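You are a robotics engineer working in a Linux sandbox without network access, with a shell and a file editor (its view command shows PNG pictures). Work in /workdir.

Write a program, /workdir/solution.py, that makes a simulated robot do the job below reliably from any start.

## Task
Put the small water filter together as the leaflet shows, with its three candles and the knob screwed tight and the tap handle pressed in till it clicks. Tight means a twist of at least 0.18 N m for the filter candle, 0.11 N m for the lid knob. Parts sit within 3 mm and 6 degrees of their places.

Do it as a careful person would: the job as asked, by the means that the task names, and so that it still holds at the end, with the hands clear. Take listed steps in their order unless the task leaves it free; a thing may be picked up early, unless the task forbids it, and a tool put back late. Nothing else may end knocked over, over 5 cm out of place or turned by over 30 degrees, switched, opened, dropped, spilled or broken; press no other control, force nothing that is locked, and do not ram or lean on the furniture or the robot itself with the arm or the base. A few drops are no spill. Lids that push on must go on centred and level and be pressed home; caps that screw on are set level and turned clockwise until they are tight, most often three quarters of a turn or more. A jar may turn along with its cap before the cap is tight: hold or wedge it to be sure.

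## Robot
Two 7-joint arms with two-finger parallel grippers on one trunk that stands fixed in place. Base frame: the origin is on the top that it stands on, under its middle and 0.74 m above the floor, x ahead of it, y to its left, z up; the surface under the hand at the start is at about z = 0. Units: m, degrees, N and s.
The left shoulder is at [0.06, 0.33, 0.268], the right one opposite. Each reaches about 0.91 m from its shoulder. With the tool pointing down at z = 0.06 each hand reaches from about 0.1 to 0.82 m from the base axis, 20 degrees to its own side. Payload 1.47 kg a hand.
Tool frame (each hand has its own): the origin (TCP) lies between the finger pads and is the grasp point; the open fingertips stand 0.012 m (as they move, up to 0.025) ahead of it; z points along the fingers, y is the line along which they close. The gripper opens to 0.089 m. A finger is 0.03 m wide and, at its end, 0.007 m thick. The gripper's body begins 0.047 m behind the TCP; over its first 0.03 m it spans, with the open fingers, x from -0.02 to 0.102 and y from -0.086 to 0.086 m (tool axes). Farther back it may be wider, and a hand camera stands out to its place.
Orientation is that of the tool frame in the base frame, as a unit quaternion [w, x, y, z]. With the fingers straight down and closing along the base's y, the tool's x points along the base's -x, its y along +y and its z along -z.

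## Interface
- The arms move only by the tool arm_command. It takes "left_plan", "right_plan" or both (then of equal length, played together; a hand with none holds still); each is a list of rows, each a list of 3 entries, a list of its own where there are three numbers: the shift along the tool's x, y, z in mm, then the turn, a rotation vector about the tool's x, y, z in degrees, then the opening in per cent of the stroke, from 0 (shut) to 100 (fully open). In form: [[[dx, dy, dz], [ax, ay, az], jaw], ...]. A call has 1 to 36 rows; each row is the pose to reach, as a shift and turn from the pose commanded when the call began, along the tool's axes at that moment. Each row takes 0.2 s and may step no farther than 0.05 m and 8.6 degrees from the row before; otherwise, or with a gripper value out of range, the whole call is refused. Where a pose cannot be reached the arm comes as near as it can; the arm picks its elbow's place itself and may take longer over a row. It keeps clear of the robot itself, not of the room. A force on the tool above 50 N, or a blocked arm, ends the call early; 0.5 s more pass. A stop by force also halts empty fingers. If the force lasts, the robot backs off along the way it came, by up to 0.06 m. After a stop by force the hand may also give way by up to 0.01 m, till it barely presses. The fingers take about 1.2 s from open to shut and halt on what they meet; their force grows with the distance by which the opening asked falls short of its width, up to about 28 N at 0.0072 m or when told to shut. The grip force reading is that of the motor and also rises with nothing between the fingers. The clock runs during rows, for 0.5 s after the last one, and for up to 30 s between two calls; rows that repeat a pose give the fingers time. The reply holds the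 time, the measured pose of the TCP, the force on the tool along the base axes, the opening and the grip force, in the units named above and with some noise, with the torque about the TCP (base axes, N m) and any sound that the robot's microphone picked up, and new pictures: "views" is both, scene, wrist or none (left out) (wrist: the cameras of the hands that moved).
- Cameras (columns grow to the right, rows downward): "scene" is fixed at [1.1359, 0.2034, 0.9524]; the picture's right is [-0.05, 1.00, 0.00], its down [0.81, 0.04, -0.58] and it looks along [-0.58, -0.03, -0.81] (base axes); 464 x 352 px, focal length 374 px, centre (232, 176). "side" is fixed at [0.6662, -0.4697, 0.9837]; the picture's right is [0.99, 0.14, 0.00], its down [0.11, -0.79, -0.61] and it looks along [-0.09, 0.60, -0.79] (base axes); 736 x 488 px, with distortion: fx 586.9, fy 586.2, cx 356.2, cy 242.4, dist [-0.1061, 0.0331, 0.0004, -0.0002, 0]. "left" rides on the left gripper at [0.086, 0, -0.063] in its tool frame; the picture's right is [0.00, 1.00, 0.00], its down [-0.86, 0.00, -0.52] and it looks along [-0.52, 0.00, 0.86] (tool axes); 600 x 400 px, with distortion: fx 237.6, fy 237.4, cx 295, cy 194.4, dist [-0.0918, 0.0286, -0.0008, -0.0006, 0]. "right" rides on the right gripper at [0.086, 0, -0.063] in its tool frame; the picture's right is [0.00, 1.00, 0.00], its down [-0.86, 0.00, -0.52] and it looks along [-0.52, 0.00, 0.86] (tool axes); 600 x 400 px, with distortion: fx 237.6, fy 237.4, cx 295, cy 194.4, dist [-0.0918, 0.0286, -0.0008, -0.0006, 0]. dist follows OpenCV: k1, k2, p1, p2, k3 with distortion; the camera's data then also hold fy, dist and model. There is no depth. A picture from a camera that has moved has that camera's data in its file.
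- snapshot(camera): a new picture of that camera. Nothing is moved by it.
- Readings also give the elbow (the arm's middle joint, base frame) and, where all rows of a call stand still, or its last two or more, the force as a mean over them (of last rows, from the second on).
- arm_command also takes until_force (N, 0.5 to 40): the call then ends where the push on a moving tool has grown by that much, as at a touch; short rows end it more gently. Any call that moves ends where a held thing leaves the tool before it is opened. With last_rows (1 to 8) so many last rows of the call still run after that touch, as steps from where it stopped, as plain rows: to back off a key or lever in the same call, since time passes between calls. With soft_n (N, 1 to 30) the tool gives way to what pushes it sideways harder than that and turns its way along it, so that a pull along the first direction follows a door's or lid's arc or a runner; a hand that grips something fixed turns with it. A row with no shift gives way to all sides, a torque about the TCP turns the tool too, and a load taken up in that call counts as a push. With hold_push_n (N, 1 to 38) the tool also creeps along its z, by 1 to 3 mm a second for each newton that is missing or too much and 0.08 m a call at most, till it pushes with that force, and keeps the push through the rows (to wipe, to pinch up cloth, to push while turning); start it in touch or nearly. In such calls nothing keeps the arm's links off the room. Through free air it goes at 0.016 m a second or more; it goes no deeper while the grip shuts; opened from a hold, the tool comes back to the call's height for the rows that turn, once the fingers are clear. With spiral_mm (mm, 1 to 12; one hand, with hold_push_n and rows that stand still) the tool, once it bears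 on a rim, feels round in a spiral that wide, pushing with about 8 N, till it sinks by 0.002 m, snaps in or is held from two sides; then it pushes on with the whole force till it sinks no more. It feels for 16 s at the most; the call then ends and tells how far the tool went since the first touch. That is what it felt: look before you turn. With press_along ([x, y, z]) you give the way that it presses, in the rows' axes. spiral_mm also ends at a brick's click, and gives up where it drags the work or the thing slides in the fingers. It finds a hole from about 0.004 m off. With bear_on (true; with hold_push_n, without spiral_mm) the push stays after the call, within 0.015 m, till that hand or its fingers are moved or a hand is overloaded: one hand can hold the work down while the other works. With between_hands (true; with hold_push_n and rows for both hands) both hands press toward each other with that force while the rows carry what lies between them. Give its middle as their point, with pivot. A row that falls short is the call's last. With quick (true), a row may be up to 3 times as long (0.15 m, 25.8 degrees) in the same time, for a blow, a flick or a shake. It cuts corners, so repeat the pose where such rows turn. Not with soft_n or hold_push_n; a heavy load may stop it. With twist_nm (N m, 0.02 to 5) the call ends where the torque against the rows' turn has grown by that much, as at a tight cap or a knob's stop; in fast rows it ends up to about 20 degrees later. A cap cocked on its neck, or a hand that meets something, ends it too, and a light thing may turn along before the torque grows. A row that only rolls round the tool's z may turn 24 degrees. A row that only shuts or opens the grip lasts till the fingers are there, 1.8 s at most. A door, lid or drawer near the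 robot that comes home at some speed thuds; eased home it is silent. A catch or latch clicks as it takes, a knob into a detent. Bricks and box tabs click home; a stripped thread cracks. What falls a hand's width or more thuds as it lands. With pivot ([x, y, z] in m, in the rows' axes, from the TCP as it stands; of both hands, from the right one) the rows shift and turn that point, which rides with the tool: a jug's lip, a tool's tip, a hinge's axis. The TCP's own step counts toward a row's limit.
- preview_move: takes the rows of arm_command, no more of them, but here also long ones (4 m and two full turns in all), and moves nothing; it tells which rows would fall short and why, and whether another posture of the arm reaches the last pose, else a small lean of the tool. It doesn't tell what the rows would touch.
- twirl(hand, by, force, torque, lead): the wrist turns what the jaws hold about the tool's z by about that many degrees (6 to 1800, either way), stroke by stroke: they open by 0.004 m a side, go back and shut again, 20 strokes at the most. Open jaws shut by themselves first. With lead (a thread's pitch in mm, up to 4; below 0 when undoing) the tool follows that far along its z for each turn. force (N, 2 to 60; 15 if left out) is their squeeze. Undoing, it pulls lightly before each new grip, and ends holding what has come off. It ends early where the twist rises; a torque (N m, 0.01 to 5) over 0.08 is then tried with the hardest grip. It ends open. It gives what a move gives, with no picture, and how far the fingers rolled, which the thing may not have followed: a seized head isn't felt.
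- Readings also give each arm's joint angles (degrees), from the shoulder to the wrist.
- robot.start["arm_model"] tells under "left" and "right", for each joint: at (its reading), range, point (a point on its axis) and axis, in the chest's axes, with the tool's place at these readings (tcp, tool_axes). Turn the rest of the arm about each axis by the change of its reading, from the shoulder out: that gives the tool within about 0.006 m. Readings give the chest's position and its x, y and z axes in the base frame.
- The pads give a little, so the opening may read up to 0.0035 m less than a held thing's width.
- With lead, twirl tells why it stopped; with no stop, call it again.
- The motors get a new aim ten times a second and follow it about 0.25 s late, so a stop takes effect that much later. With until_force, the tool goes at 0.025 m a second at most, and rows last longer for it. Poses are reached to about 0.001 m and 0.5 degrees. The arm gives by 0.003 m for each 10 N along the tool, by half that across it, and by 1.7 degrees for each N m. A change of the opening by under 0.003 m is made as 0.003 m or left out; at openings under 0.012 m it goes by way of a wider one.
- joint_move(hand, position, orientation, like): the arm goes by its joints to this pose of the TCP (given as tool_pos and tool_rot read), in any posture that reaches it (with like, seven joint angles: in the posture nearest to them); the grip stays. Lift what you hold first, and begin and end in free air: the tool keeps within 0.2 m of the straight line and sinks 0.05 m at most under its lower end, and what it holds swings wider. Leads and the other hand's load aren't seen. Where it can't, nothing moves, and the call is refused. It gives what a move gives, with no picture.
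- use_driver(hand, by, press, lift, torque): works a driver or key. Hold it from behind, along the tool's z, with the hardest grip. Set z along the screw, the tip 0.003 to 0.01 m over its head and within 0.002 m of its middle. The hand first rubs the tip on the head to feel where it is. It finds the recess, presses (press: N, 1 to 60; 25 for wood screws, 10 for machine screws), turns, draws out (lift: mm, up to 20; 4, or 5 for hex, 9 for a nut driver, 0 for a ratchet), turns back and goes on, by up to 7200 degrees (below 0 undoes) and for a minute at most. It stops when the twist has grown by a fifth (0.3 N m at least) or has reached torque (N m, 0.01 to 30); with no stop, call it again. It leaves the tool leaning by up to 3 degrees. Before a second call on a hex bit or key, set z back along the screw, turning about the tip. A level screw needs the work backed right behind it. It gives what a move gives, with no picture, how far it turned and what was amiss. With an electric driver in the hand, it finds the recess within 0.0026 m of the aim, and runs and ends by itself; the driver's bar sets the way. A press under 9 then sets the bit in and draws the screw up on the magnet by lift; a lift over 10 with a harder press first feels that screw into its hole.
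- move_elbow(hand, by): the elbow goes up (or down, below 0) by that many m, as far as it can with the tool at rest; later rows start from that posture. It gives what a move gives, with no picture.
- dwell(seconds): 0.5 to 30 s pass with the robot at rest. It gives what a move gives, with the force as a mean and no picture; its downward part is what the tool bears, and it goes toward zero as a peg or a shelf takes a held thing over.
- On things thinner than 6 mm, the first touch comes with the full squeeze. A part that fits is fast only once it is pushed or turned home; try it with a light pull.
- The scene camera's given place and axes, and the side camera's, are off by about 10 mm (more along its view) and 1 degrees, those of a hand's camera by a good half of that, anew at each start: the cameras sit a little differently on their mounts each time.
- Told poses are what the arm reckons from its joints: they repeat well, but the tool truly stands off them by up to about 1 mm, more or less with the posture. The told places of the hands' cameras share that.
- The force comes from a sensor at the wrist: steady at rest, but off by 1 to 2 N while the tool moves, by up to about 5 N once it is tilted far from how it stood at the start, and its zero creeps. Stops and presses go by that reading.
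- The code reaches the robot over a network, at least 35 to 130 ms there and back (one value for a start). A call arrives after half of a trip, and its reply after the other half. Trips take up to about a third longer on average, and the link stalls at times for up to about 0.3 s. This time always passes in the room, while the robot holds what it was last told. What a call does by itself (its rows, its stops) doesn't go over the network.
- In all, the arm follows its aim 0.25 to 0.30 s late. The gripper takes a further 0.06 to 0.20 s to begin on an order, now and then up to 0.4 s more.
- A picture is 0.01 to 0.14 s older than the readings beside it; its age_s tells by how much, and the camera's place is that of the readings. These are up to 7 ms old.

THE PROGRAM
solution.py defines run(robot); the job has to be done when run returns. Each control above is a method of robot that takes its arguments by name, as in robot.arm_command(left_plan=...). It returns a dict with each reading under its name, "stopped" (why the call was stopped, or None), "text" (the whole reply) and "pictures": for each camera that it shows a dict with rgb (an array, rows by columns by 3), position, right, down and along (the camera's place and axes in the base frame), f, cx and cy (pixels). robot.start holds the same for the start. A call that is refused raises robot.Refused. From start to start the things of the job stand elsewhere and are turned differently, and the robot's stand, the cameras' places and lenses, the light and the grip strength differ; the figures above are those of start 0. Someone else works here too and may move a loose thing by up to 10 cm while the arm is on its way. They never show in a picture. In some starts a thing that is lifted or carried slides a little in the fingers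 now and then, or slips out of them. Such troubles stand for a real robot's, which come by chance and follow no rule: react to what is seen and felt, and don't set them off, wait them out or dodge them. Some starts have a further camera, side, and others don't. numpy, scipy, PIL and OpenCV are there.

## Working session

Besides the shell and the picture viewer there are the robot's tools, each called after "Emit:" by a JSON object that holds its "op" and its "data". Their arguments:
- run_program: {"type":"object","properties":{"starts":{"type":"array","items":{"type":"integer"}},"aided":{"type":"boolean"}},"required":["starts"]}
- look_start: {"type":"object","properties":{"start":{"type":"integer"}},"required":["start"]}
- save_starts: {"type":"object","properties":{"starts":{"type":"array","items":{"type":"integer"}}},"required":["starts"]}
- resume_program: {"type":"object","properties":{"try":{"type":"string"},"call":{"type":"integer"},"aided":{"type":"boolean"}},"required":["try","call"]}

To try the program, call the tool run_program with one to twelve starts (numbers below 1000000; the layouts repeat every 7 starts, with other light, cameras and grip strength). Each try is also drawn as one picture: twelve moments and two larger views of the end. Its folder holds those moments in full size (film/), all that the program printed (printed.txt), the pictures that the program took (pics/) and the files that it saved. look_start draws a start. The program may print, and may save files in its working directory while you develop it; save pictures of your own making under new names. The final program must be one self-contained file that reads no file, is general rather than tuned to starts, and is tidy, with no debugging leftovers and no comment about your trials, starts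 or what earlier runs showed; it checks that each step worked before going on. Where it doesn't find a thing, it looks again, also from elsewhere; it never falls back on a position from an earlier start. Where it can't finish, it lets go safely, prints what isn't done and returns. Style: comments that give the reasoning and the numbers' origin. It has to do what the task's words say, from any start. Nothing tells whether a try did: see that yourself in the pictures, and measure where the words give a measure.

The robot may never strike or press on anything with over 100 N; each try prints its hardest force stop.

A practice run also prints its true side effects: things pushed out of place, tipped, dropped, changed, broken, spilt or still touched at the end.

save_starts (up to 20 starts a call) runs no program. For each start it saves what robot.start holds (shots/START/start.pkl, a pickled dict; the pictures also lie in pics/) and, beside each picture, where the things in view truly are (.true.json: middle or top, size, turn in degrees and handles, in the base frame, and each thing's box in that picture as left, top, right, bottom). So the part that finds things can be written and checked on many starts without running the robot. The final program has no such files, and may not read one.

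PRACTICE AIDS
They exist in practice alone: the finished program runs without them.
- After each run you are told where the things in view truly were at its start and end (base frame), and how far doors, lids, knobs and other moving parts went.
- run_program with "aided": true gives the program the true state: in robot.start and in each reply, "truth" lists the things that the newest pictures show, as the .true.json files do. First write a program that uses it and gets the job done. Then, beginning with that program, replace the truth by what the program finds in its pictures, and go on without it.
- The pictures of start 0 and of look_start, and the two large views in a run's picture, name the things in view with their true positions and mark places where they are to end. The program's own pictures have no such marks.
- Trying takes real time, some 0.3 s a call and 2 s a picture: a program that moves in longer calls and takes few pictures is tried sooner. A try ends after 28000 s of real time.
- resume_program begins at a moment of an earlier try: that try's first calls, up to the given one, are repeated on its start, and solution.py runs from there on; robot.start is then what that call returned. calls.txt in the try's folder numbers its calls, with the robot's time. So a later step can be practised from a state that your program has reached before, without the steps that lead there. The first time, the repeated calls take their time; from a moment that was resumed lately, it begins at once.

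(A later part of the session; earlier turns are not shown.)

```bash
cd /workdir; cat src/d_bench.py
```

```text
# ---------------------------------------------------------------------------------------------
# The left arm among the things on the table: getting about, looking, picking up, putting down
# ---------------------------------------------------------------------------------------------

# Hand places and yaws from which every spot of the table within reach is seen from several sides.
SURVEY = [(0.45, 0.30, 150), (0.58, 0.36, -150), (0.64, 0.40, -70), (0.66, 0.30, 20), (0.60, 0.05, -20),
          (0.55, 0.02, -110), (0.38, -0.10, -60), (0.33, 0.0, -170), (0.27, 0.02, 40), (0.40, 0.15, 100)]
SURVEY_Z = 0.33
ROBOT_POSTS = [(0, 0, 0.06, 1.0), (0.06, 0.33, 0.08, 0.35), (0.06, -0.33, 0.08, 0.35)]  # x, y, radius, top
LOOSE = [CHAMBER, GASKET, PLATE, LID, STRAINER, CARTRIDGE, *[CANDLE] * 3, *[SEAL] * 3, KNOB, HANDLE]


def hand_points(opening):
    """Points on the underside of the fingers, their links, the gripper's body and the camera."""
    tip, half = fingertip(opening) / MM, opening / 2 / MM
    rows = [(15, half, tip), (15, half + 7, tip), (15, half + 12.5, tip - 10), (7, half + 16, -18),
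            (7, half + 33, -35), (7, half + 48, -50), (20, 50, -47), (20, 0, -47)]
    points = [(x * a, y * b, z) for x, y, z in rows for a in (-1, 0, 1) for b in (-1, 1)]
    points += [(x, y, z) for x, z in ((30, -47), (72, -55), (110, -60), (-56, -80)) for y in (-25, 0, 25)]
    return np.array(points) * MM


class Bench:
    def __init__(self, robot):
        self.robot, self.eye = robot, Eye()
        readings = dict(robot.start)
        self.arm, self.helper = Arm(robot, "left", readings), Arm(robot, "right", readings)
        self.tank = self.leaflet = None
        self.loose, self.built = [], []
        self.held = None    # the part in the fingers; its foot and its axes in the tool frame
        self.held_foot, self.held_axes = None, None

    # --- Getting about ---

    def clearance(self, pos, rot, opening, ignore=()):
        """The least distance from the hand to anything known. Things count as posts from the table up."""
        points = pos + hand_points(opening) @ rot.T
        posts = np.array(ROBOT_POSTS + [(*part.xy, radius, part.pose[Z] + top) for part in self.loose + self.built
                                        if part not in ignore for radius, top in part.kind.posts])
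        if self.tank and self.tank not in ignore:
            posts = np.vstack([posts, (*self.tap, 0.02, 0.082)])
        gaps = np.maximum(np.linalg.norm(points[:, None, :2] - posts[:, :2], axis=-1) - posts[:, 2],
                          points[:, None, 2] - posts[:, 3])
        if self.leaflet:
            (foot, lean), (width, depth, height) = self.leaflet, LEAFLET
            along, back = (points[:, :2] - foot) @ unit(lean - 90), (points[:, :2] - foot) @ unit(lean)
            above = (points[:, 2] * depth - back * height) / math.hypot(depth, height)
            gaps = np.append(gaps, np.max([abs(along) - width / 2, back - depth, above], axis=0))
        return gaps.min()

    @property
    def tap(self):
        return self.tank.xy + TAP_OUT * MM * unit(self.tank.pose[YAW])

    def within_reach(self, pos, rot):
        """The same place, drawn in toward the shoulder as far as the arm's length asks."""
        pos = np.array(pos, float)
        while self.arm.posture(pos, rot)[1] < 0.015:
            pos[:2] -= 0.005 * unit(self.arm.outward(pos))
        return pos

    def overhead(self, pos, rot):
        """The place above pos where the hand and its load clear everything."""
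        hang = 0.025 if self.held is None else max(0.025, -(rot @ self.held_foot)[2])
        height = max([LEAFLET[2]] + [part.top for part in self.built]) + hang + 0.025
        return self.within_reach(point(pos, max(pos[2], height)), rot)

    def rise(self):
        """Straight up past the neighbours first, since far out the arm has to draw in higher up."""
        arm = self.arm
        start, top = arm.pos, self.overhead(arm.pos, arm.goal[1])
        if norm(top[:2] - start[:2]) > 0.01 and start[2] < 0.12:
            arm.move(self.within_reach(start + 0.11 * UP, arm.goal[1]))
        if top[2] - arm.pos[2] > 0.005:
            arm.move(top)

    def go(self, pos, rot, jaw=None):
        arm = self.arm
        roll = abs(arm.posture(pos, rot)[0][6] - arm.read("joint angles")[6])
        near = norm(pos[:2] - arm.pos[:2]) < 0.1 and roll < 45 and self.held is None
        if not (near and all(self.clearance(arm.pos + t * (pos - arm.pos), r, arm.opening) > 0.006
                             for t, r in ((0, arm.rot), (0.33, arm.rot), (0.67, rot), (1, rot)))):
            self.rise()
            arm.travel(self.overhead(pos, rot), rot)
        if norm(pos - arm.pos) > 3 * MM or jaw not in (None, arm.jaw):
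            arm.move(pos, rot, jaw)

    # --- Looking ---

    def view(self):
        return View(self.robot.snapshot(camera="left")["pictures"]["left"], self.eye)

    def lookout(self, target, radius, rot, opening, aside=0.0):
        """The TCP's place from which a round thing is seen almost from above, whole and clear of the fingers.

        The picture ends 12 degrees behind straight down, so the camera stands just inside the thing's edge."""
        camera = target + point(rot[:2, 0] * max(0.012, radius - 0.017), 0.14 + 0.7 * radius) + aside * rot[:, 1]
        pos = self.within_reach(camera - rot @ (CAMERA_AT[0], 0, -CAMERA_AT[1]), rot)
        while pos[2] < SURVEY_Z and self.clearance(pos, rot, opening) < 0.012:
            pos = self.within_reach(pos + 0.01 * UP, rot)
        return pos

    def look(self, target, radius, rot, jaw=None, aside=0.0):
        self.go(self.lookout(target, radius, rot, max(jaw or 0, self.arm.opening), aside), rot, jaw)
        self.arm.call("dwell", seconds=0.5)     # the picture is older than the readings: be at rest
        return self.view()

    def look_twice(self, target, radius):
        """From two opposite sides, which gives heights and tilts and cancels the camera's own errors."""
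        outward = self.arm.outward(target)
        sides = sorted((-90, 90), key=lambda side: abs(side - self.arm.read("joint angles")[6]))
        return [self.look(target, radius, tool_axes(outward + side)) for side in sides]

    def survey_pictures(self):
        pictures = []
        for x, y, yaw in SURVEY:
            self.go(self.overhead(point((x, y), SURVEY_Z), tool_axes(yaw)), tool_axes(yaw))
            pictures.append(self.robot.snapshot(camera="left")["pictures"]["left"])
        return pictures

    def calibrate(self, views, seals, reaches):
        """The camera's mounting is the one under which the seals stay put from view to view."""
        poses, shares = fit(views, [(SEAL.outline, pose) for pose in seals], (X, Y), reaches, self.eye)
        if np.median(shares) < 0.7:
            self.eye.mount = np.zeros(6)
            raise Trouble("the seals don't agree from view to view")
        return poses

    def get_bearings(self):
        """Calibrate the camera and find everything."""
        pictures = self.survey_pictures()
        self.eye.learn_table(pictures)
        views = [View(picture, self.eye) for picture in pictures]
        sightings = []
        for view in views:
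            score, peaks = Survey([view]).score(SEAL.marks), []
            for _ in range(3):
                peaks.append(peak(score))
                score[cells_within(peaks[-1][1], 0.025)] = 0
            sightings.append(peaks)
        seals = [[*xy, 0, 0, 0, 0] for value, xy in max(sightings, key=lambda peaks: sum(v for v, _ in peaks))]
        seals = self.calibrate(views, seals, (14, 9, 5, 2.5, 2))

        survey = Survey(views)
        value, *leaflet = find_leaflet(survey)
        self.leaflet = leaflet if value > 0.8 else None
        self.tank = identify(survey, TANK, [])
        if self.tank is None:
            raise Trouble("the tank is not in sight")
        self.built = [self.tank]
        self.find_loose(survey, LOOSE)

        # Near views, with the seals all over the picture, bring the error down to about 0.2 mm.
        middle = point(np.median(seals[:, :2], axis=0), 0.03)
        for side, radius, aside in ((150, 0.07, 0), (90, 0, 0.07), (30, 0.08, -0.07), (-30, 0, 0), (-90, 0.08, 0.07),
                                    (-150, 0.03, -0.07)):
            rot = tool_axes(self.arm.outward(middle) + side)
            views.append(self.look(middle + 0.7 * (0.08 - radius) * UP, radius, rot, aside=aside))
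        self.calibrate(views, seals, (3, 2))

    def find_loose(self, survey, kinds):
        """Look for parts of these kinds; raise if one stays missing."""
        missing = []
        for kind in kinds:
            others = self.built + [part for part in self.loose if {kind, part.kind} != {GASKET, STRAINER}]
            part = identify(survey, kind, others)
            if kind is GASKET:      # it is handed over lying on the strainer's rim
                part = identify(survey, kind, others, STRAINER.height) or part
            if part is None:
                missing.append(kind.name)
            else:
                self.loose.append(part)
        if missing:
            raise Trouble("not in sight: " + ", ".join(missing))

    # --- Picking up ---

    def plan_grasp(self, part):
        """The tool pose with the most room around it. Far out, leaning the hand keeps the elbow high."""
        kind, options = part.kind, []
        walled = kind in (GASKET, CHAMBER)
        if kind is HANDLE:      # by the bar's ends, which squares it in the fingers
            yaws = part.pose[YAW] + np.array([90, 270])
        elif kind is PLATE:     # the fingers pass between the studs
            yaws = part.pose[YAW] + np.arange(0, 360, 60)
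        else:
            yaws = np.arange(0, 360, 10)
        for yaw in yaws:
            for lean in (0, 12):
                for side in (-90, 90) if walled else (0,):
                    rot = tool_axes(yaw, lean)
                    xy = part.xy + walled * (kind.radius - kind.width / 2) * unit(yaw + side)
                    tip = max(part.pose[Z] + kind.tip, 1.2 * MM + 0.015 * math.sin(math.radians(lean)))
                    pos = point(xy, tip) - fingertip(kind.width) * rot[:, 2]
                    angles, spare = self.arm.posture(pos, rot)
                    if self.arm.reaches(pos, rot) and abs(angles[6]) < 150:
                        room = self.clearance(pos, rot, kind.opening, self.beneath(part))
                        lookout = self.lookout(point(part.xy, part.top), kind.radius, rot, kind.opening)
                        options.append((min(room, 0.015) + 0.2 * min(spare, 0.06) - 0.004 * (lean > 0)
                                        - 0.02 * lookout[2] - 1e-5 * abs(angles[6]), pos, rot))
        if not options:
            raise Trouble(f"the {kind.name} is out of reach")
        return max(options, key=lambda option: option[0])[1:]

    def beneath(self, part):
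        """The part, and what it lies on or in."""
        return [other for other in self.loose + self.built if norm(other.xy - part.xy) < other.kind.radius]

    def pick(self, part):
        arm, kind = self.arm, part.kind
        view = self.look(point(part.xy, part.top), kind.radius, self.plan_grasp(part)[1], kind.opening)
        pose, share = measure([view], kind.outline, part.pose, (X, Y, YAW), 6 * MM, kind.period)
        LOG("pick", kind.name, share, (pose - part.pose)[:2] * 1000, pose)
        if share < 0.55:
            raise Trouble(f"the {kind.name} is no longer where it was seen")
        part.pose = pose
        pos, rot = self.plan_grasp(part)
        above = point(pos, part.top + 0.035)
        self.go(self.within_reach(point(pos, max(above[2], arm.pos[2])), rot), rot)
        arm.move(above)
        arm.settle()
        if arm.move(pos, until_force=4):
            raise Trouble(f"the fingers met something beside the {kind.name}")
        # A seal squashes under the full grip and would then not go over its stud.
        arm.grip(kind.width - 1.5 * MM if kind is SEAL else 0.0)
        if abs(arm.opening - kind.width) > 2.5 * MM:
            raise Trouble(f"the fingers did not close on the {kind.name} as they should")
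        self.loose.remove(part)
        self.held, self.held_axes = part, arm.rot.T @ pose_axes(pose)
        self.held_foot = arm.rot.T @ (pose[:3] - arm.pos)
        # The fingers have centred what they hold between them.
        self.held_foot[1] = round(self.held_foot[1] / kind.radius) * (kind.radius - kind.width / 2)
        SNAP("held")
        self.rise()

    # --- Putting down ---

    def carrying(self, foot, yaw):
        """The tool pose that stands the held part upright with its foot there, turned to that yaw."""
        rot = turn(UP, yaw) @ self.held_axes.T
        return foot - rot @ self.held_foot, rot

    def yaw_for(self, tool_yaw):
        """The held part's yaw when the tool has that yaw."""
        return tool_yaw - bearing(self.held_axes[1, :2]) - 90

    def lower(self, foot, yaw, depth):
        """Bring the held part down by feel into a seat that is `depth` deep."""
        arm = self.arm
        pos, rot = self.carrying(foot, yaw)
        self.go(pos + (depth + 0.012) * UP, rot)
        arm.settle()
        SNAP("over")
        for n in range(13):
            aim = pos + point((n > 0) * (1.2 if n < 7 else 2.4) * MM * unit(60 * n + 30 * (n > 6)), 0)
            if n:
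                arm.move(aim + (depth + 0.002) * UP)
            touched = arm.move(aim - 0.005 * UP, until_force=4)
            LOG("touch", touched, (arm.pos - pos) * 1000)
            if not touched:
                raise Trouble(f"the {self.held.kind.name} met no seat")
            if arm.pos[2] - pos[2] > 2.5 * MM:
                arm.press(5)
                LOG("pushed", (arm.pos - pos) * 1000, arm.force, arm.moment)
                arm.ease()
            if arm.pos[2] - pos[2] < 2.5 * MM:
                return
        raise Trouble(f"the {self.held.kind.name} does not go into its seat")

    def let_go(self, opening=None):
        """Open, and note where the part was left."""
        arm, part = self.arm, self.held
        part.pose = np.array([*(arm.pos + arm.rot @ self.held_foot), bearing((arm.rot @ self.held_axes)[:, 0]), 0, 0])
        self.held = None
        arm.grip(opening or part.kind.opening)
        return part
```

```bash
cd /workdir; cat src/e_job.py; cat dev/harness.py; cat dev/mk.sh
```

```text
# ---------------------------------------------------------------------------------------------
# The job, in the leaflet's order. Heights are those of each part's foot in the finished filter.
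# ---------------------------------------------------------------------------------------------

SEAT = {HANDLE: 0.046, CARTRIDGE: 0.024, PLATE: 0.127, SEAL: 0.139, CANDLE: 0.147, GASKET: 0.139,
        CHAMBER: 0.148, STRAINER: 0.243, LID: 0.259, KNOB: 0.290}
STUD_TOP = 0.157
PARKED = (0.30, -0.45, 0.35)


class Job(Bench):
    def next_part(self, kind):
        return min((part for part in self.loose if part.kind is kind), key=lambda part: norm(part.xy - self.tank.xy))

    def top_part(self, kind):
        return [part for part in self.built if part.kind is kind][-1]

    def install(self, opening=None):
        part = self.let_go(opening)
        part.pose[Z] = SEAT[part.kind]
        self.built.append(part)
        return part

    def park_helper(self):
        self.helper.to_height(max(0.38, self.helper.pos[2]))
        self.helper.travel(np.array(PARKED), tool_axes(-30))

    def start(self):
        self.park_helper()
        self.arm.to_height(max(0.35, self.arm.pos[2]))
        self.get_bearings()

    def check(self, name, views, outline, pose, free, slack=4 * MM, least=0.5):
        found, share = measure(views, outline, pose, free, slack)
        LOG("check", name, round(share, 2), (found - pose)[:3] * 1000, found[3:])
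        if share < least:
            raise Trouble(f"the {name} is not seen where it should be")
        return found

    def check_seated(self, part):
        """Measure a large round part from two sides: it must lie level, at its height, on the one below."""
        views = self.look_twice(point(part.xy, part.top), part.kind.radius)
        part.pose = self.check(part.kind.name, views, part.kind.outline, part.pose,
                               (X, Y, Z, TILT_X, TILT_Y, YAW))
        return views

    # --- Tap handle ---

    def measure_tank(self):
        tank, arm = self.tank, self.arm
        views = [self.look(point(tank.xy, tank.top), TANK.radius, tool_axes(tank.pose[YAW] + side)) for side in (-60, 60)]
        outline = TANK.outline
        if len(self.built) > 1:
            outline = [TANK.outline[0], HANDLE_IN_TAP]
        tank.pose = self.check("tank", views, outline, tank.pose, (X, Y, YAW), 6 * MM)

    def insert_handle(self):
        self.measure_tank()
        along = self.tank.pose[YAW]
        view = self.look(point(self.tap, 0.062), 0.012, tool_axes(along))
        bore = self.check("tap", [view], TAP, [*self.tap, 0, along, 0, 0], (X, Y))
        self.pick(self.next_part(HANDLE))
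        yaw = self.yaw_for(along)
        # It slides in freely until a millimetre short of home.
        self.lower(point(bore, SEAT[HANDLE] + MM), yaw, 0.015)
        self.install()
        self.arm.to_height(0.2)

    def click_handle(self):
        """The tank tips over at about 12 N on the tap, so the left hand holds its far rim down."""
        arm, helper, handle = self.arm, self.helper, self.top_part(HANDLE)
        along = self.tank.pose[YAW]
        rim = self.tank.xy - 0.0705 * unit(along)
        yaw = min(along + np.array([120, 180, 240]), key=lambda yaw: abs(wrap(yaw - arm.outward(rim))))
        self.go(point(rim, self.tank.top + fingertip(0) + 0.012), tool_axes(yaw), 0.0)
        if not arm.to_height(self.tank.top + fingertip(0) - 0.006, until_force=4):
            raise Trouble("the tank's rim was not felt")
        arm.bear(14)
        arm.bear(16)
        try:
            helper.travel(point(self.tap + 0.1 * unit(along), 0.3), tool_axes(along))
            helper.move(point(self.tap, handle.top + 0.1), jaw=0.0)
            helper.to_height(handle.top + fingertip(0) + 0.01)
            helper.settle()
            if not helper.to_height(handle.top + fingertip(0) - 0.006, until_force=4):
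                raise Trouble("the tap handle was not felt")
            for force in (8, 14, 20, 25, 30, 34, 38, 41, 43):
                helper.bear(force)
                LOG("press", helper.pos * 1000, helper.force, arm.read("tool_pos"), arm.force, helper.read_sound())
                if helper.read_sound():
                    break
            else:
                raise Trouble("the tap handle did not click")
        finally:
            helper.ease()
            helper.move(point(helper.pos, 0.2))
            helper.move(point(self.tap + 0.1 * unit(along), 0.3))
            helper.travel(np.array(PARKED), tool_axes(-30))
            arm.ease()
            arm.to_height(0.2)

    # --- Parts that are set down ---

    def set_cartridge(self):
        self.measure_tank()
        self.pick(self.next_part(CARTRIDGE))
        self.lower(point(self.tank.xy, SEAT[CARTRIDGE]), self.yaw_for(self.tank.pose[YAW]), 0.011)
        self.install(0.03)
        self.arm.to_height(0.2)

    def set_plate(self):
        self.measure_tank()
        self.pick(self.next_part(PLATE))
        # One stud lies opposite the tap.
        wanted = self.yaw_for(self.tank.pose[YAW])
        yaw = wanted + wrap(self.tank.pose[YAW] + 180 - wanted, 120)
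        self.lower(point(self.tank.xy, SEAT[PLATE]), yaw, 0.008)
        self.check_seated(self.install())

    def stud(self, index):
        """Measure the plate again, and one of its studs from straight above."""
        plate = self.top_part(PLATE)
        direction = plate.pose[YAW] + 120 * index
        xy = plate.xy + STUD_OUT * MM * unit(direction)
        rot = tool_axes(self.arm.outward(xy) + np.clip(wrap(direction - self.arm.outward(xy)), -150, 150))
        view = self.look(point(xy, STUD_TOP), 0.035, rot)
        plate.pose = self.check("plate", [view], [PLATE.outline[0], PLATE.outline[1 + index]], plate.pose, (X, Y, YAW))
        xy = plate.xy + STUD_OUT * MM * unit(plate.pose[YAW] + 120 * index)
        return self.check("stud", [view], STUD, [*xy, STUD_TOP, 0, 0, 0], (X, Y), 0)[:2], rot

    def set_seal(self, index):
        arm = self.arm
        xy, rot = self.stud(index)
        self.pick(self.next_part(SEAL))
        pos, rot = self.carrying(point(xy, STUD_TOP), self.yaw_for(bearing(rot[:, 1]) + 90))
        self.go(pos + 0.01 * UP, rot)
        arm.settle()
        SNAP("over")
        try:
            arm.move(pos - 0.004 * UP, until_force=4)
        except Trouble:
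            pass
        LOG("seal", (arm.pos - pos) * 1000)
        seal = self.install()
        seal.pose[:2] = xy
        arm.move(point(xy, STUD_TOP + 0.045), tool_axes(arm.yaw))
        arm.grip(0.016)
        home = seal.top + fingertip(0.016)
        arm.move(point(xy, STUD_TOP + 0.034))
        arm.settle()
        arm.to_height(home - 0.014, until_force=24)
        LOG("seal pushed", (arm.pos - point(xy, home)) * 1000)
        arm.to_height(0.22)

    # --- Screwing ---

    def screw(self, part, start, tip, width, opening, torque):
        """Turn the held part, which has just found its thread, until it is tight."""
        arm = self.arm
        axis = arm.pos + arm.rot @ self.held_foot
        arm.press(5)
        arm.roll(60, 6, axis, hold_push_n=5, press_along=(-arm.rot[2]).tolist())
        arm.ease()
        part = self.install(opening=part.kind.width + 0.008)
        turned, facing = 60, part.pose[YAW]
        z = start + tip + fingertip(width)
        yaw = arm.outward(axis) + 150
        if part.kind is CANDLE:     # onto the flats of its hexagon
            yaw += wrap(facing + 30 - yaw, 60) - 15 * 0
        yaw = yaw - 60 if yaw - arm.outward(axis) > 160 else yaw
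        arm.move(point(axis, z), tool_axes(arm.yaw))
        arm.roll(wrap(arm.yaw - arm.outward(axis)) - (yaw - arm.outward(axis)), 22)
        for stroke in range(8):
            arm.move(point(axis, z), tool_axes(yaw), opening if stroke == 0 else None)
            arm.grip(0.0)
            LOG("regrip", turned, arm.opening, arm.pos * 1000, arm.moment)
            arm.press(12)
            zero = arm.moment[2]
            if turned < 1000:
                stopped = arm.roll(240, 16, hold_push_n=12, twist_nm=0.12)
            else:
                arm.press(20)
                for _ in range(2):
                    stopped = arm.roll(90, 2.5, hold_push_n=20, twist_nm=0.08)
                    if stopped:
                        break
            turned += (yaw - arm.yaw) % 360
            LOG("stroke", turned, stopped, arm.pos * 1000, arm.force, arm.moment)
            if stopped:
                for _ in range(15):
                    arm.roll(2, 2, hold_push_n=20)
                    LOG("tighten", arm.yaw, arm.force, arm.moment)
                    if arm.moment[2] - zero > torque:
                        arm.ease()
                        arm.grip(opening)
                        return
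            z -= 1.75 * MM * ((yaw - arm.yaw) % 360) / 360
            arm.ease()
            arm.grip(opening)
            arm.roll(-((yaw - arm.yaw) % 360), 22)
        raise Trouble("does not get tight")

    def screw_candle(self, index):
        xy, rot = self.stud(index)
        self.pick(self.next_part(CANDLE))
        self.lower(point(xy, 0.152), self.yaw_for(self.arm.outward(xy) + 30), 0.005)
        self.screw(self.held, 0.152, 0.074, 0.0242, 0.038, 0.3)

    def set_gasket(self):
        arm, plate = self.arm, self.top_part(PLATE)
        views = self.look_twice(point(plate.xy, STUD_TOP + 0.02), PLATE.radius)
        plate.pose = self.check("plate", views, PLATE.outline[:1], plate.pose, (X, Y))
        self.pick(self.next_part(GASKET))
        side = 90 * np.sign(self.held_foot[1])
        yaw = min((plate.pose[YAW] + 60 + 120 * k - side for k in range(3)),
                  key=lambda yaw: abs(wrap(yaw - arm.outward(plate.xy))))
        pos, rot = self.carrying(point(plate.xy, STUD_TOP), self.yaw_for(yaw))
        self.go(pos + 0.015 * UP, rot)
        arm.settle()
        SNAP("over")
        arm.move(pos - 0.01 * UP, until_force=3)
        LOG("gasket", (arm.pos - pos) * 1000)
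        self.install(0.018)
        views = self.look_twice(point(plate.xy, STUD_TOP + 0.02), PLATE.radius)
        plate.pose = self.check("plate", views, PLATE.outline[:1], plate.pose, (X, Y))
        gasket = self.top_part(GASKET)
        gasket.pose = self.check("gasket", views, GASKET.outline[1:], gasket.pose, (X, Y, Z, TILT_X, TILT_Y), least=0)

    def set_on(self, kind, below, depth):
        xy = self.top_part(below).xy
        self.pick(self.next_part(kind))
        self.lower(point(xy, SEAT[kind]), self.yaw_for(self.tank.pose[YAW] + 60), depth)
        self.check_seated(self.install())

    def screw_knob(self):
        xy = self.top_part(LID).xy
        self.pick(self.next_part(KNOB))
        self.lower(point(xy, 0.294), self.yaw_for(self.arm.outward(xy) + 30), 0.009)
        self.screw(self.held, 0.294, KNOB.tip, KNOB.width, 0.044, 0.24)

    def steps(self):
        return [("the first look round", self.start), ("the tap handle", self.insert_handle),
                ("the tap handle's click", self.click_handle), ("the cartridge", self.set_cartridge),
                ("the candle plate", self.set_plate),
                *[(f"seal {k + 1}", lambda k=k: self.set_seal(k)) for k in range(3)],
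                *[(f"candle {k + 1}", lambda k=k: self.screw_candle(k)) for k in range(3)],
                ("the gasket", self.set_gasket), ("the chamber", lambda: self.set_on(CHAMBER, PLATE, 0.009)),
                ("the strainer", lambda: self.set_on(STRAINER, CHAMBER, 0.02)),
                ("the lid", lambda: self.set_on(LID, STRAINER, 0.009)), ("the knob", self.screw_knob)]

    def recover(self):
        arm = self.arm
        SNAP("trouble")
        arm.goal = (arm.pos, tool_axes(arm.yaw) if abs(arm.rot[2, 2]) > 0.995 else arm.rot)
        if self.held is not None and arm.read("grasp_force") > 1.5 and abs(arm.opening - self.held.kind.width) < 2.5 * MM:
            raise RuntimeError("still holding")
        kinds = [part.kind for part in self.loose] + ([self.held.kind] if self.held else [])
        self.held = None
        arm.grip(0.05)
        self.rise()
        self.loose = []
        self.find_loose(Survey([View(p, self.eye) for p in self.survey_pictures()]), sorted(kinds, key=LOOSE.index))


def run(robot):
    job = Job(robot)
    first = RESUME(job)
    for number, (name, step) in enumerate(job.steps()):
        if number < first:
            continue
        MARK(job, number, name)
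        for attempt in range(4):
            try:
                step()
                break
            except Trouble as trouble:
                print(f"{name}: {trouble}")
                job.recover()
        else:
            return
    job.rise()
    SNAP("end")


# ---- development harness (not part of the final program) ----
import pickle, os, glob, traceback, time as _time
np.set_printoptions(precision=1, suppress=True, linewidth=220)
_G = dict(n=0, step='', job=None, log=None, label='', t=0)
def _f(x):
    if isinstance(x, np.ndarray) and x.shape == (6,): return str(np.r_[x[:3] * 1000, x[3:]])
    if isinstance(x, np.ndarray) and x.size and abs(x).max() < 1: return np.array2string(x, precision=2)
    if isinstance(x, float): return '%.4g' % x
    if isinstance(x, str): return x.replace('the force on the tool changed by as much as was asked', 'UF').split('; the commanded')[0][:150]
    return str(x)
def LOG(*a):
    _G['log'].write('#%d t%.0f ' % (_G['n'], _G['t']) + ' '.join(_f(x) for x in a) + '\n'); _G['log'].flush()
_print = print
def print(*a): LOG('PRINT', *a); _print('#%d' % _G['n'], *[_f(x) for x in a])
def SNAP(label):
    _G['label'] = label; job = _G['job']; job.view()
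def MARK(job, number, name):
    _G['step'] = '%02d' % number; LOG('=====', number, name)
    P = lambda p: (p.kind.name, p.pose.copy())
    pickle.dump(dict(n=_G['n'], number=number, eye=(job.eye.table, job.eye.mount), leaflet=job.leaflet, loose=[P(p) for p in job.loose], built=[P(p) for p in job.built], jaw=(job.arm.jaw, job.helper.jaw)), open('state%02d.pk' % number, 'wb'))
def RESUME(job):
    _G['job'] = job
    if not FROM: return 0
    s = pickle.load(open('/workdir/runs/%s/state%02d.pk' % FROM, 'rb')); K = {k.name: k for k in LOOSE + [TANK]}
    job.eye.table, job.eye.mount = s['eye']; job.leaflet = s['leaflet']; _G['n'] = s['n']
    job.loose = [Part(K[n], p) for n, p in s['loose']]; job.built = [Part(K[n], p) for n, p in s['built']]; job.tank = job.built[0]
    job.arm.call('dwell', seconds=.5); job.arm.jaw, job.helper.jaw = s['jaw']
    for a in (job.arm, job.helper): a.goal = (a.pos, a.rot)
    return FROM[1]
class _Proxy:
    def __init__(s, r): s._r = r; s.start = r.start; s.Refused = r.Refused; s.last = {}
    def __getattr__(s, name):
        def call(**kw):
            try: o = getattr(s._r, name)(**kw)
            except s._r.Refused as e: LOG('REFUSED', name, str(e)); raise
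            _G['n'] += 1; _G['t'] = o.get('time_s', _G['t']); job = _G['job']
            if name == 'snapshot':
                f = '%04d_%s%s' % (_G['n'], _G['step'], _G['label'])
                held = job.held and (job.held.kind.name, job.held_foot, job.held_axes)
                pickle.dump(dict(pic=o['pictures'][kw['camera']], truth=o.get('truth'), state=dict(s.last), eye=(job.eye.table, job.eye.mount), held=held), open(f + '.pkl', 'wb'))
                if _G['label'] and held and o.get('truth'):
                    T = [t for t in o['truth'] if t['name'].endswith({'candle': 'filter candle', 'lid': 'filter lid'}.get(held[0], held[0]))]
                    want = job.arm.pos + job.arm.rot @ (held[1] + held[2] @ (UP * job.held.kind.height / 2))
                    if T:
                        t = min(T, key=lambda t: norm(t['centre'] - want)); LOG('   TRUTH', _G['label'], held[0], 'off', (t['centre'] - want) * 1000, 'tool', job.arm.rot.T @ (t['centre'] - want) * 1000, 'tilt', t['tilt'], 'yaw', t['yaw'])
                _G['label'] = ''
            else:
                s.last.update({k: v for k, v in o.items() if k not in ('pictures', 'text', 'truth')})
                h = 'right' if 'right_plan' in kw or kw.get('hand') == 'right' else 'left'
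                _G['calls'].write('#%d t%.1f %s %s %s %s o%.1f g%s F%s M%s j7 %s %s %s\n' % (_G['n'], _G['t'], name, h[0], {k: v for k, v in kw.items() if k in ('until_force', 'hold_push_n', 'twist_nm', 'spiral_mm')} or '', np.array(o[h + '_tool_pos']) * 1000, o[h + '_opening'] * 1000, o[h + '_grasp_force'], o[h + '_force'], o[h + '_moment'], o[h + '_joint angles'][6], _f(o['stopped'] or ''), o.get('heard') or '')); _G['calls'].flush()
                if o.get('heard'): LOG('heard', o['heard'])
            return o
        return call
_run = run
def run(robot):
    _G['log'] = open('log.txt', 'w'); _G['calls'] = open('moves.txt', 'w'); t = _time.time()
    try: _run(_Proxy(robot))
    except Exception: LOG(traceback.format_exc().replace('\n', '\n ')[-1500:].encode()); _print('EXC', traceback.format_exc()[-500:])
    _print('end at', _G['n'], _G['t'], 'real', round(_time.time() - t))
#!/bin/bash
# mk.sh [run step]: development build, optionally resuming at a step of an earlier run
cd /workdir
cat src/a_core.py src/b_vision.py src/c_parts.py src/d_bench.py src/e_job.py dev/harness.py > solution.py
if [ -n "$1" ]; then echo "FROM=('$1',$2)" >> solution.py; python3 -c "import pickle;print('call',pickle.load(open('runs/$1/state%02d.pk'%$2,'rb'))['n'])"; else echo "FROM=None" >> solution.py; fi
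python3 -m pyflakes solution.py 2>/dev/null | head; python3 -c "exec(open('solution.py').read())"
```

```bash
cd /workdir; cat dev/vt.py; cat dev/sh.py; ls runs; ls runs/026_start1 | head -80
```

```text
import glob,pickle,time,sys
exec(open('/workdir/src/a_core.py').read()+open('/workdir/src/b_vision.py').read())
np.set_printoptions(precision=2,suppress=True,linewidth=200)
def load(f): return pickle.load(open(f,'rb'))
def truth(d):
    T={}
    for f in glob.glob(f'/workdir/runs/{d}/*.pkl'):
        for t in load(f)['truth'] or []: T[(t['name'],tuple(t['centre']))]=t
    return list(T.values())
def redraw(view,things,P,half,out=400):
    u=view.project(np.array(P,float)); s=out/(2*half); M=np.array([[s,0,out/2-s*u[0]],[0,s,out/2-s*u[1]]])
    im=cv2.warpAffine(view.picture['rgb'][...,::-1],M,(out,out),flags=cv2.INTER_CUBIC); im=np.clip(255*(im/255.)**0.8*1.2,0,255).astype('uint8')
    for outline,pose in things:
        for e in outline:
            pts,at,g,n=trace(view,e,np.array(pose,float),2*MM)
            for q in at*s+M[:,2]: cv2.circle(im,(int(q[0]*16),int(q[1]*16)),28,(255,0,255),-1,cv2.LINE_AA,4)
            if len(pts):
              for q in view.project(pose[:3]+pts@pose_axes(pose).T)*s+M[:,2]: cv2.circle(im,(int(q[0]*16),int(q[1]*16)),16,(0,255,255),-1,cv2.LINE_AA,4)
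    return im
def mosaic(ims,cols,f='/workdir/tmp/a.png'):
    ims=list(ims)
    while len(ims)%cols: ims.append(ims[0]*0)
    cv2.imwrite(f,np.vstack([np.hstack(ims[i:i+cols]) for i in range(0,len(ims),cols)]))
import sys,pickle,cv2,numpy as np
# sh.py rundir cols scale names... : mosaic of saved pictures
d=sys.argv[1]; cols=int(sys.argv[2]); sc=float(sys.argv[3]); ims=[]
for n in sys.argv[4:]:
    box=None
    if ':' in n: n,b=n.split(':'); box=list(map(int,b.split(',')))
    im=pickle.load(open(f'/workdir/runs/{d}/{n}.pkl','rb'))['pic']['rgb'][...,::-1]
    if box: im=im[box[1]:box[3],box[0]:box[2]]
    im=cv2.resize(im,(int(600*sc),int(400*sc)),interpolation=cv2.INTER_CUBIC); im=np.clip(255*(im/255.)**0.8*1.15,0,255).astype('uint8')
    cv2.putText(im,n,(5,18),0,0.6,(0,255,255),1); ims.append(im)
while len(ims)%cols: ims.append(ims[0]*0)
cv2.imwrite('/workdir/tmp/a.png',np.vstack([np.hstack(ims[i:i+cols]) for i in range(0,len(ims),cols)]))
002_start3
003_start0
004_start0
005_start0
006_start0
007_start0
008_start0
009_start0
010_start0
011_start0
012_start0
013_start0
014_start0
015_start0
016_start0
017_start0
018_start0
019_start0
020_start0
021_start0
022_start0
023_start0
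024_start0
025_start1
025_start2
025_start3
025_start4
025_start5
025_start6
025_start7
026_start1
026_start2
0005_00.pkl
0007_00.pkl
0009_00.pkl
0011_00.pkl
0013_00.pkl
0015_00.pkl
0017_00.pkl
0019_00.pkl
0021_00.pkl
0023_00.pkl
0027_00.pkl
0032_00.pkl
0037_00.pkl
0042_00.pkl
0047_00.pkl
0052_00.pkl
0057_01.pkl
0062_01.pkl
0067_01.pkl
0072_01.pkl
0080_01held.pkl
0085_01over.pkl
0126_03.pkl
0131_03.pkl
0136_03.pkl
0144_03held.pkl
0151_03over.pkl
0159_04.pkl
0164_04.pkl
0169_04.pkl
0177_04held.pkl
0184_04over.pkl
0191_04.pkl
0196_04.pkl
0199_05.pkl
0204_05.pkl
0212_05held.pkl
0219_05over.pkl
0234_06.pkl
0239_06.pkl
0247_06held.pkl
0254_06over.pkl
0269_07.pkl
0274_07.pkl
0282_07held.pkl
0290_07over.pkl
0305_08.pkl
0310_08.pkl
0318_08held.pkl
0325_08over.pkl
0375_09.pkl
0380_09.pkl
0388_09held.pkl
0396_09over.pkl
0448_09trouble.pkl
calls.txt
film
film.png
log.txt
moves.txt
pics
printed.txt
solution.py
state00.pk
state01.pk
state02.pk
state03.pk
state04.pk
state05.pk
state06.pk
state07.pk
state08.pk
state09.pk
```

```bash
cd /workdir; cat runs/026_start1/log.txt | cut -c1-220
```

```text
#0 t0 ===== 0 the first look round
#52 t90 ===== 1 the tap handle
#62 t104 check tank 1 [ 0.09 -0.19  0.  ] [335.1   0.    0. ]
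#67 t110 check tap 1 [ 0.42 -0.45  0.  ] [335.1   0.    0. ]
#72 t119 pick handle 1 [0.39 0.33] [510.5 160.8   0.  149.8   0.    0. ]
#80 t126    TRUTH held handle off [-0.3   0.13 -0.  ] tool [-0.04 -0.32  0.  ] tilt 2 yaw -30
#85 t134    TRUTH over handle off [-0.62  0.96 -0.1 ] tool [-0.97 -0.61  0.1 ] tilt 2 yaw -115
#86 t136 touch stopped in row 1 (left hand): UF [-0.1 -0.1 12.8]
#87 t137 pushed [-0.5 -0.2  9.1] [-1.3 -0.1 -0.4] [0.   0.09 0.01]
#90 t140 touch stopped in row 1 (left hand): UF [ 1.2  0.9 13.9]
#91 t141 pushed [-0.   0.3  9.6] [-1.8 -0.4  0.7] [-0.06  0.19  0.01]
#94 t144 touch stopped in row 1 (left hand): UF [-0.1  1.3  0.6]
#96 t146 ===== 2 the tap handle's click
#110 t167 press [506.9  12.3 107.5] [-0.8 -1.1  6.3] [0.3361, 0.092, 0.1599] [ 0.6 -0.2  0.5] 
#111 t168 press [507.2  12.2 107.1] [-0.8 -0.7  9.6] [0.3364, 0.0921, 0.1603] [ 1.5 -0.4  1.8] 
#112 t169 press [507.9  11.7 106.2] [-0.4 -1.6 15.7] [0.3372, 0.0917, 0.1613] [ 2.1 -0.7  3.7] 
#113 t170 press [508.3  11.5 105.5] [-0.9 -3.  20.7] [0.3378, 0.0911, 0.1629] [ 3.6 -0.7  5.2] 
#114 t171 press [508.6  11.3 104.5] [ 0.8 -2.6 25.7] [0.3386, 0.0906, 0.1639] [ 4.3 -1.   6.3] 
#115 t172 heard snap
#115 t172 press [509.5  10.2 103.1] [ 0.5 -3.9 29.5] [0.3393, 0.0905, 0.1649] [ 4.7 -0.7  7.4] snap
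#121 t180 ===== 3 the cartridge
#131 t191 check tank 0.96 [ 0.79 -0.04  0.  ] [335.5   0.    0. ]
#136 t198 pick cartridge 1 [-0.21  0.16] [634.7 466.3   0.   11.1   0.    0. ]
#144 t206    TRUTH held cartridge off [-1.7 -0.2  0.5] tool [-1.7 -0.1 -0.5] tilt 0 yaw 148
#151 t217    TRUTH over cartridge off [-1.5  1.  -0. ] tool [-1.8 -0.3 -0. ] tilt 0 yaw 113
#152 t219 touch stopped in row 1 (left hand): UF [ 1.1 -0.4  0.3]
#154 t221 ===== 4 the candle plate
#164 t233 check tank 0.94 [ 0.09 -0.1   0.  ] [335.5   0.    0. ]
#169 t240 pick plate 1 [-0.02 -0.13] [620.9 285.9   0.  104.9   0.    0. ]
#177 t247    TRUTH held plate off [-2.1  0.7  0. ] tool [-2.2 -0.1 -0. ] tilt 0 yaw 135
#184 t257    TRUTH over plate off [-0.3  2.6 -0.1] tool [-2.6  0.1  0.1] tilt 0 yaw 65
#185 t259 touch stopped in row 1 (left hand): UF [-1.3  0.1  2.1]
#196 t272 check plate 1 [ 2.5  1.4 -0.7] [35.6  0.2 -0.3]
#196 t272 ===== 5 seal 1
#199 t275 check plate 1 [-0.29 -0.2   0.  ] [35.5  0.2 -0.3]
#199 t275 check stud 1 [0.32 0.04 0.  ] [0. 0. 0.]
#204 t282 pick seal 1 [-0.2  -0.36] [585.4 131.5   0.  -43.4   0.    0. ]
#212 t289    TRUTH held seal off [-1.5  1.2 -0. ] tool [-1.8 -0.6  0. ] tilt 0 yaw -44
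#219 t298    TRUTH over seal off [-1.4 -1.  -0.1] tool [-1.7  0.   0.1] tilt 1 yaw 12
#220 t300 seal [ 0.27 -0.5  -0.9 ]
#228 t310 seal pushed [ 0.59 -0.46  0.71]
#229 t311 ===== 6 seal 2
#234 t319 check plate 0.98 [ 0.63 -0.44  0.  ] [35.7  0.2 -0.3]
#234 t319 check stud 1 [-0.55  0.09  0.  ] [0. 0. 0.]
#239 t327 pick seal 1 [-0.2  -0.16] [605.6  63.9   0.   18.6   0.    0. ]
#247 t334    TRUTH held seal off [-1.6  1.1 -0. ] tool [-1.9 -0.2  0. ] tilt 0 yaw 164
#254 t345    TRUTH over seal off [ 1.1 -0.1 -0.1] tool [-1.2  0.   0.1] tilt 0 yaw 5
#255 t346 seal [-0.2 -0.1 -3.2]
#263 t354 seal pushed [ 1.2 -0.2 18.9]
#264 t355 ===== 7 seal 3
#269 t361 check plate 0.98 [-0.12 -0.34  0.  ] [35.8  0.2 -0.3]
#269 t361 check stud 1 [-0.19 -0.68  0.  ] [0. 0. 0.]
#274 t367 pick seal 1 [-0.35 -0.07] [649.9  -3.1   0.   35.9   0.    0. ]
#282 t375    TRUTH held seal off [-2.1  0.8 -0. ] tool [-2.2  0.3  0. ] tilt 0 yaw 18
#290 t384    TRUTH over seal off [ 0.1  2.3 -0. ] tool [-2.3 -0.4  0. ] tilt 0 yaw -36
#291 t386 seal [ 0.4  -0.31 -0.6 ]
#299 t395 seal pushed [ 0.24 -0.42  0.51]
#300 t397 ===== 8 candle 1
#305 t403 check plate 1 [ 0.13 -0.51  0.  ] [35.9  0.2 -0.3]
#305 t403 check stud 1 [0.23 0.02 0.  ] [0. 0. 0.]
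#310 t409 pick candle 1 [ 1.  -1.4] [457.4 228.9   0.   18.6   0.    0. ]
#318 t419    TRUTH held candle off [-2.3  1.3 -0. ] tool [-2.5 -0.8 -0. ] tilt 0 yaw -42
#325 t426    TRUTH over candle off [-2.7  1.  -0.6] tool [-2.7 -0.8  0.6] tilt 0 yaw -35
#326 t428 touch stopped in row 1 (left hand): UF [0.23 0.37 0.2 ]
#334 t440 regrip 60 0.0239 [431.4  83.  251.3] [-0.11  0.12  0.  ]
#336 t446 stroke 300.4 None [432.8  85.1 249.8] [-3.   3.2 11.1] [0.06 0.19 0.04]
#341 t453 regrip 300.4 0.0239 [431.1  82.5 249.6] [-0.08  0.04 -0.01]
#343 t459 stroke 540.2 None [433.4  84.3 248. ] [-1.4  5.  10.1] [-0.21  0.17  0.02]
#348 t466 regrip 540.2 0.0239 [432.3  82.5 249. ] [-0.07  0.02 -0.01]
#350 t472 stroke 780 None [433.3  84.4 247.4] [-2.4  4.7 12. ] [-0.12  0.34  0.04]
#355 t479 regrip 780 0.0239 [431.4  82.5 247.6] [-0.06  0.03 -0.01]
#357 t484 stroke 1020 None [432.8  83.7 246.7] [-2.5  5.2 12.4] [0.04 0.3  0.02]
#362 t491 regrip 1020 0.0239 [431.8  83.4 246.3] [-0.05  0.03 -0.01]
#365 t501 stroke 1083 stopped in row 27 (left hand): the torque grew by the amount asked [433.   82.3 245.9] [-2.7  1.   1.5] [-0.06  0.15 -0.07]
#366 t502 tighten 50.16 [-4.3  2.2 10.7] [0.12 0.18 0.12]
#367 t502 tighten 48.67 [-4.6  3.4 15.3] [0.12 0.39 0.18]
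#368 t503 tighten 46.52 [-5.3  2.4 18. ] [0.13 0.4  0.31]
#370 t506 ===== 9 candle 2
#375 t514 check plate 0.75 [0.5 3.2 0. ] [31.1  0.2 -0.3]
#375 t514 check stud 0.86 [ 0.55 -0.33  0.  ] [0. 0. 0.]
#380 t522 pick candle 0.7 [ 0.74 -0.49] [714.2 355.2   0.   35.    0.    0. ]
#388 t531    TRUTH held candle off [-2.2  0.5  0. ] tool [-2.2 -0.5 -0. ] tilt 0 yaw 112
#396 t540    TRUTH over candle off [-2.4  0.2  0.2] tool [-2.4  0.1 -0.2] tilt 0 yaw 104
#397 t541 touch stopped in row 1 (left hand): UF [ 0.3 -0.2 15.3]
#398 t543 pushed [ 0.3 -0.4 14.2] [-1.4  1.5  5.1] [0.04 0.19 0.01]
#401 t545 touch stopped in row 1 (left hand): UF [0.2 2.  7.2]
#402 t546 pushed [0.6 1.7 7.2] [-1.5  1.6  5.8] [0.06 0.2  0.  ]
#405 t549 touch stopped in row 1 (left hand): UF [-0.6  0.7  7.1]
#406 t550 pushed [-0.3  0.8  7.1] [-1.1  1.3  4.8] [-0.03  0.2  -0.01]
#409 t553 touch stopped in row 1 (left hand): UF [-1.1  0.1  7.1]
#410 t554 pushed [-1.   0.1  7. ] [-1.1  1.7  4.4] [-0.02  0.11  0.01]
#413 t556 touch stopped in row 1 (left hand): UF [-0.7 -0.9  6.8]
#414 t558 pushed [-0.7 -0.9  6.8] [-0.9  1.1  4.5] [0.04 0.16 0.01]
#417 t560 touch stopped in row 1 (left hand): UF [ 0.3 -0.8  6.7]
#418 t561 pushed [ 0.3 -0.9  6.6] [-1.   1.4  4.8] [ 0.07  0.16 -0.01]
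#421 t564 touch stopped in row 1 (left hand): UF [ 1.3 -0.3  6.5]
#422 t565 pushed [ 1.4 -0.4  6.4] [-1.3  1.4  4.5] [ 0.    0.1  -0.01]
#425 t568 touch stopped in row 1 (left hand): UF [-0.1  2.4  6.6]
#426 t569 pushed [-0.1  2.4  6.6] [-1.2  1.2  4.3] [0.   0.06 0.  ]
#429 t571 touch stopped in row 1 (left hand): UF [-2.1  1.7  6.8]
#430 t572 pushed [-1.9  1.6  6.7] [-0.7  1.2  4.3] [0.   0.12 0.01]
#433 t575 touch stopped in row 1 (left hand): UF [-2.  -1.7  6.8]
#434 t576 pushed [-2.  -1.5  6.8] [-0.9  0.7  4.9] [-0.03  0.08  0.02]
#437 t579 touch stopped in row 1 (left hand): UF [-0.2 -2.4  6.6]
#438 t580 pushed [-0.1 -2.5  6.6] [-0.8  0.9  4.9] [0.08 0.13 0.01]
#441 t583 touch stopped in row 1 (left hand): UF [ 2.2 -1.   6.3]
#442 t584 pushed [ 2.5 -1.3  6.2] [-0.8  1.1  4.8] [0.04 0.14 0.02]
#445 t586 touch stopped in row 1 (left hand): UF [2.1 0.6 6.3]
#446 t588 pushed [2.3 0.5 6.2] [-0.7  1.5  4.6] [-0.03  0.13  0.02]
#447 t588 PRINT candle 2: the candle does not go into its seat
#448 t588    TRUTH trouble candle off [-3.1  0.5  0.8] tool [-3.1 -0.  -0.8] tilt 8 yaw 103
#448 t588 b'Traceback (most recent call last):\n   File "solution.py", line 1139, in run\n     step()\n     ~~~~^^\n   File "solution.py", line 1111, in <lambda>\n     *[(f"candle {k + 1}", lambda k=k: self.screw_candle(
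```

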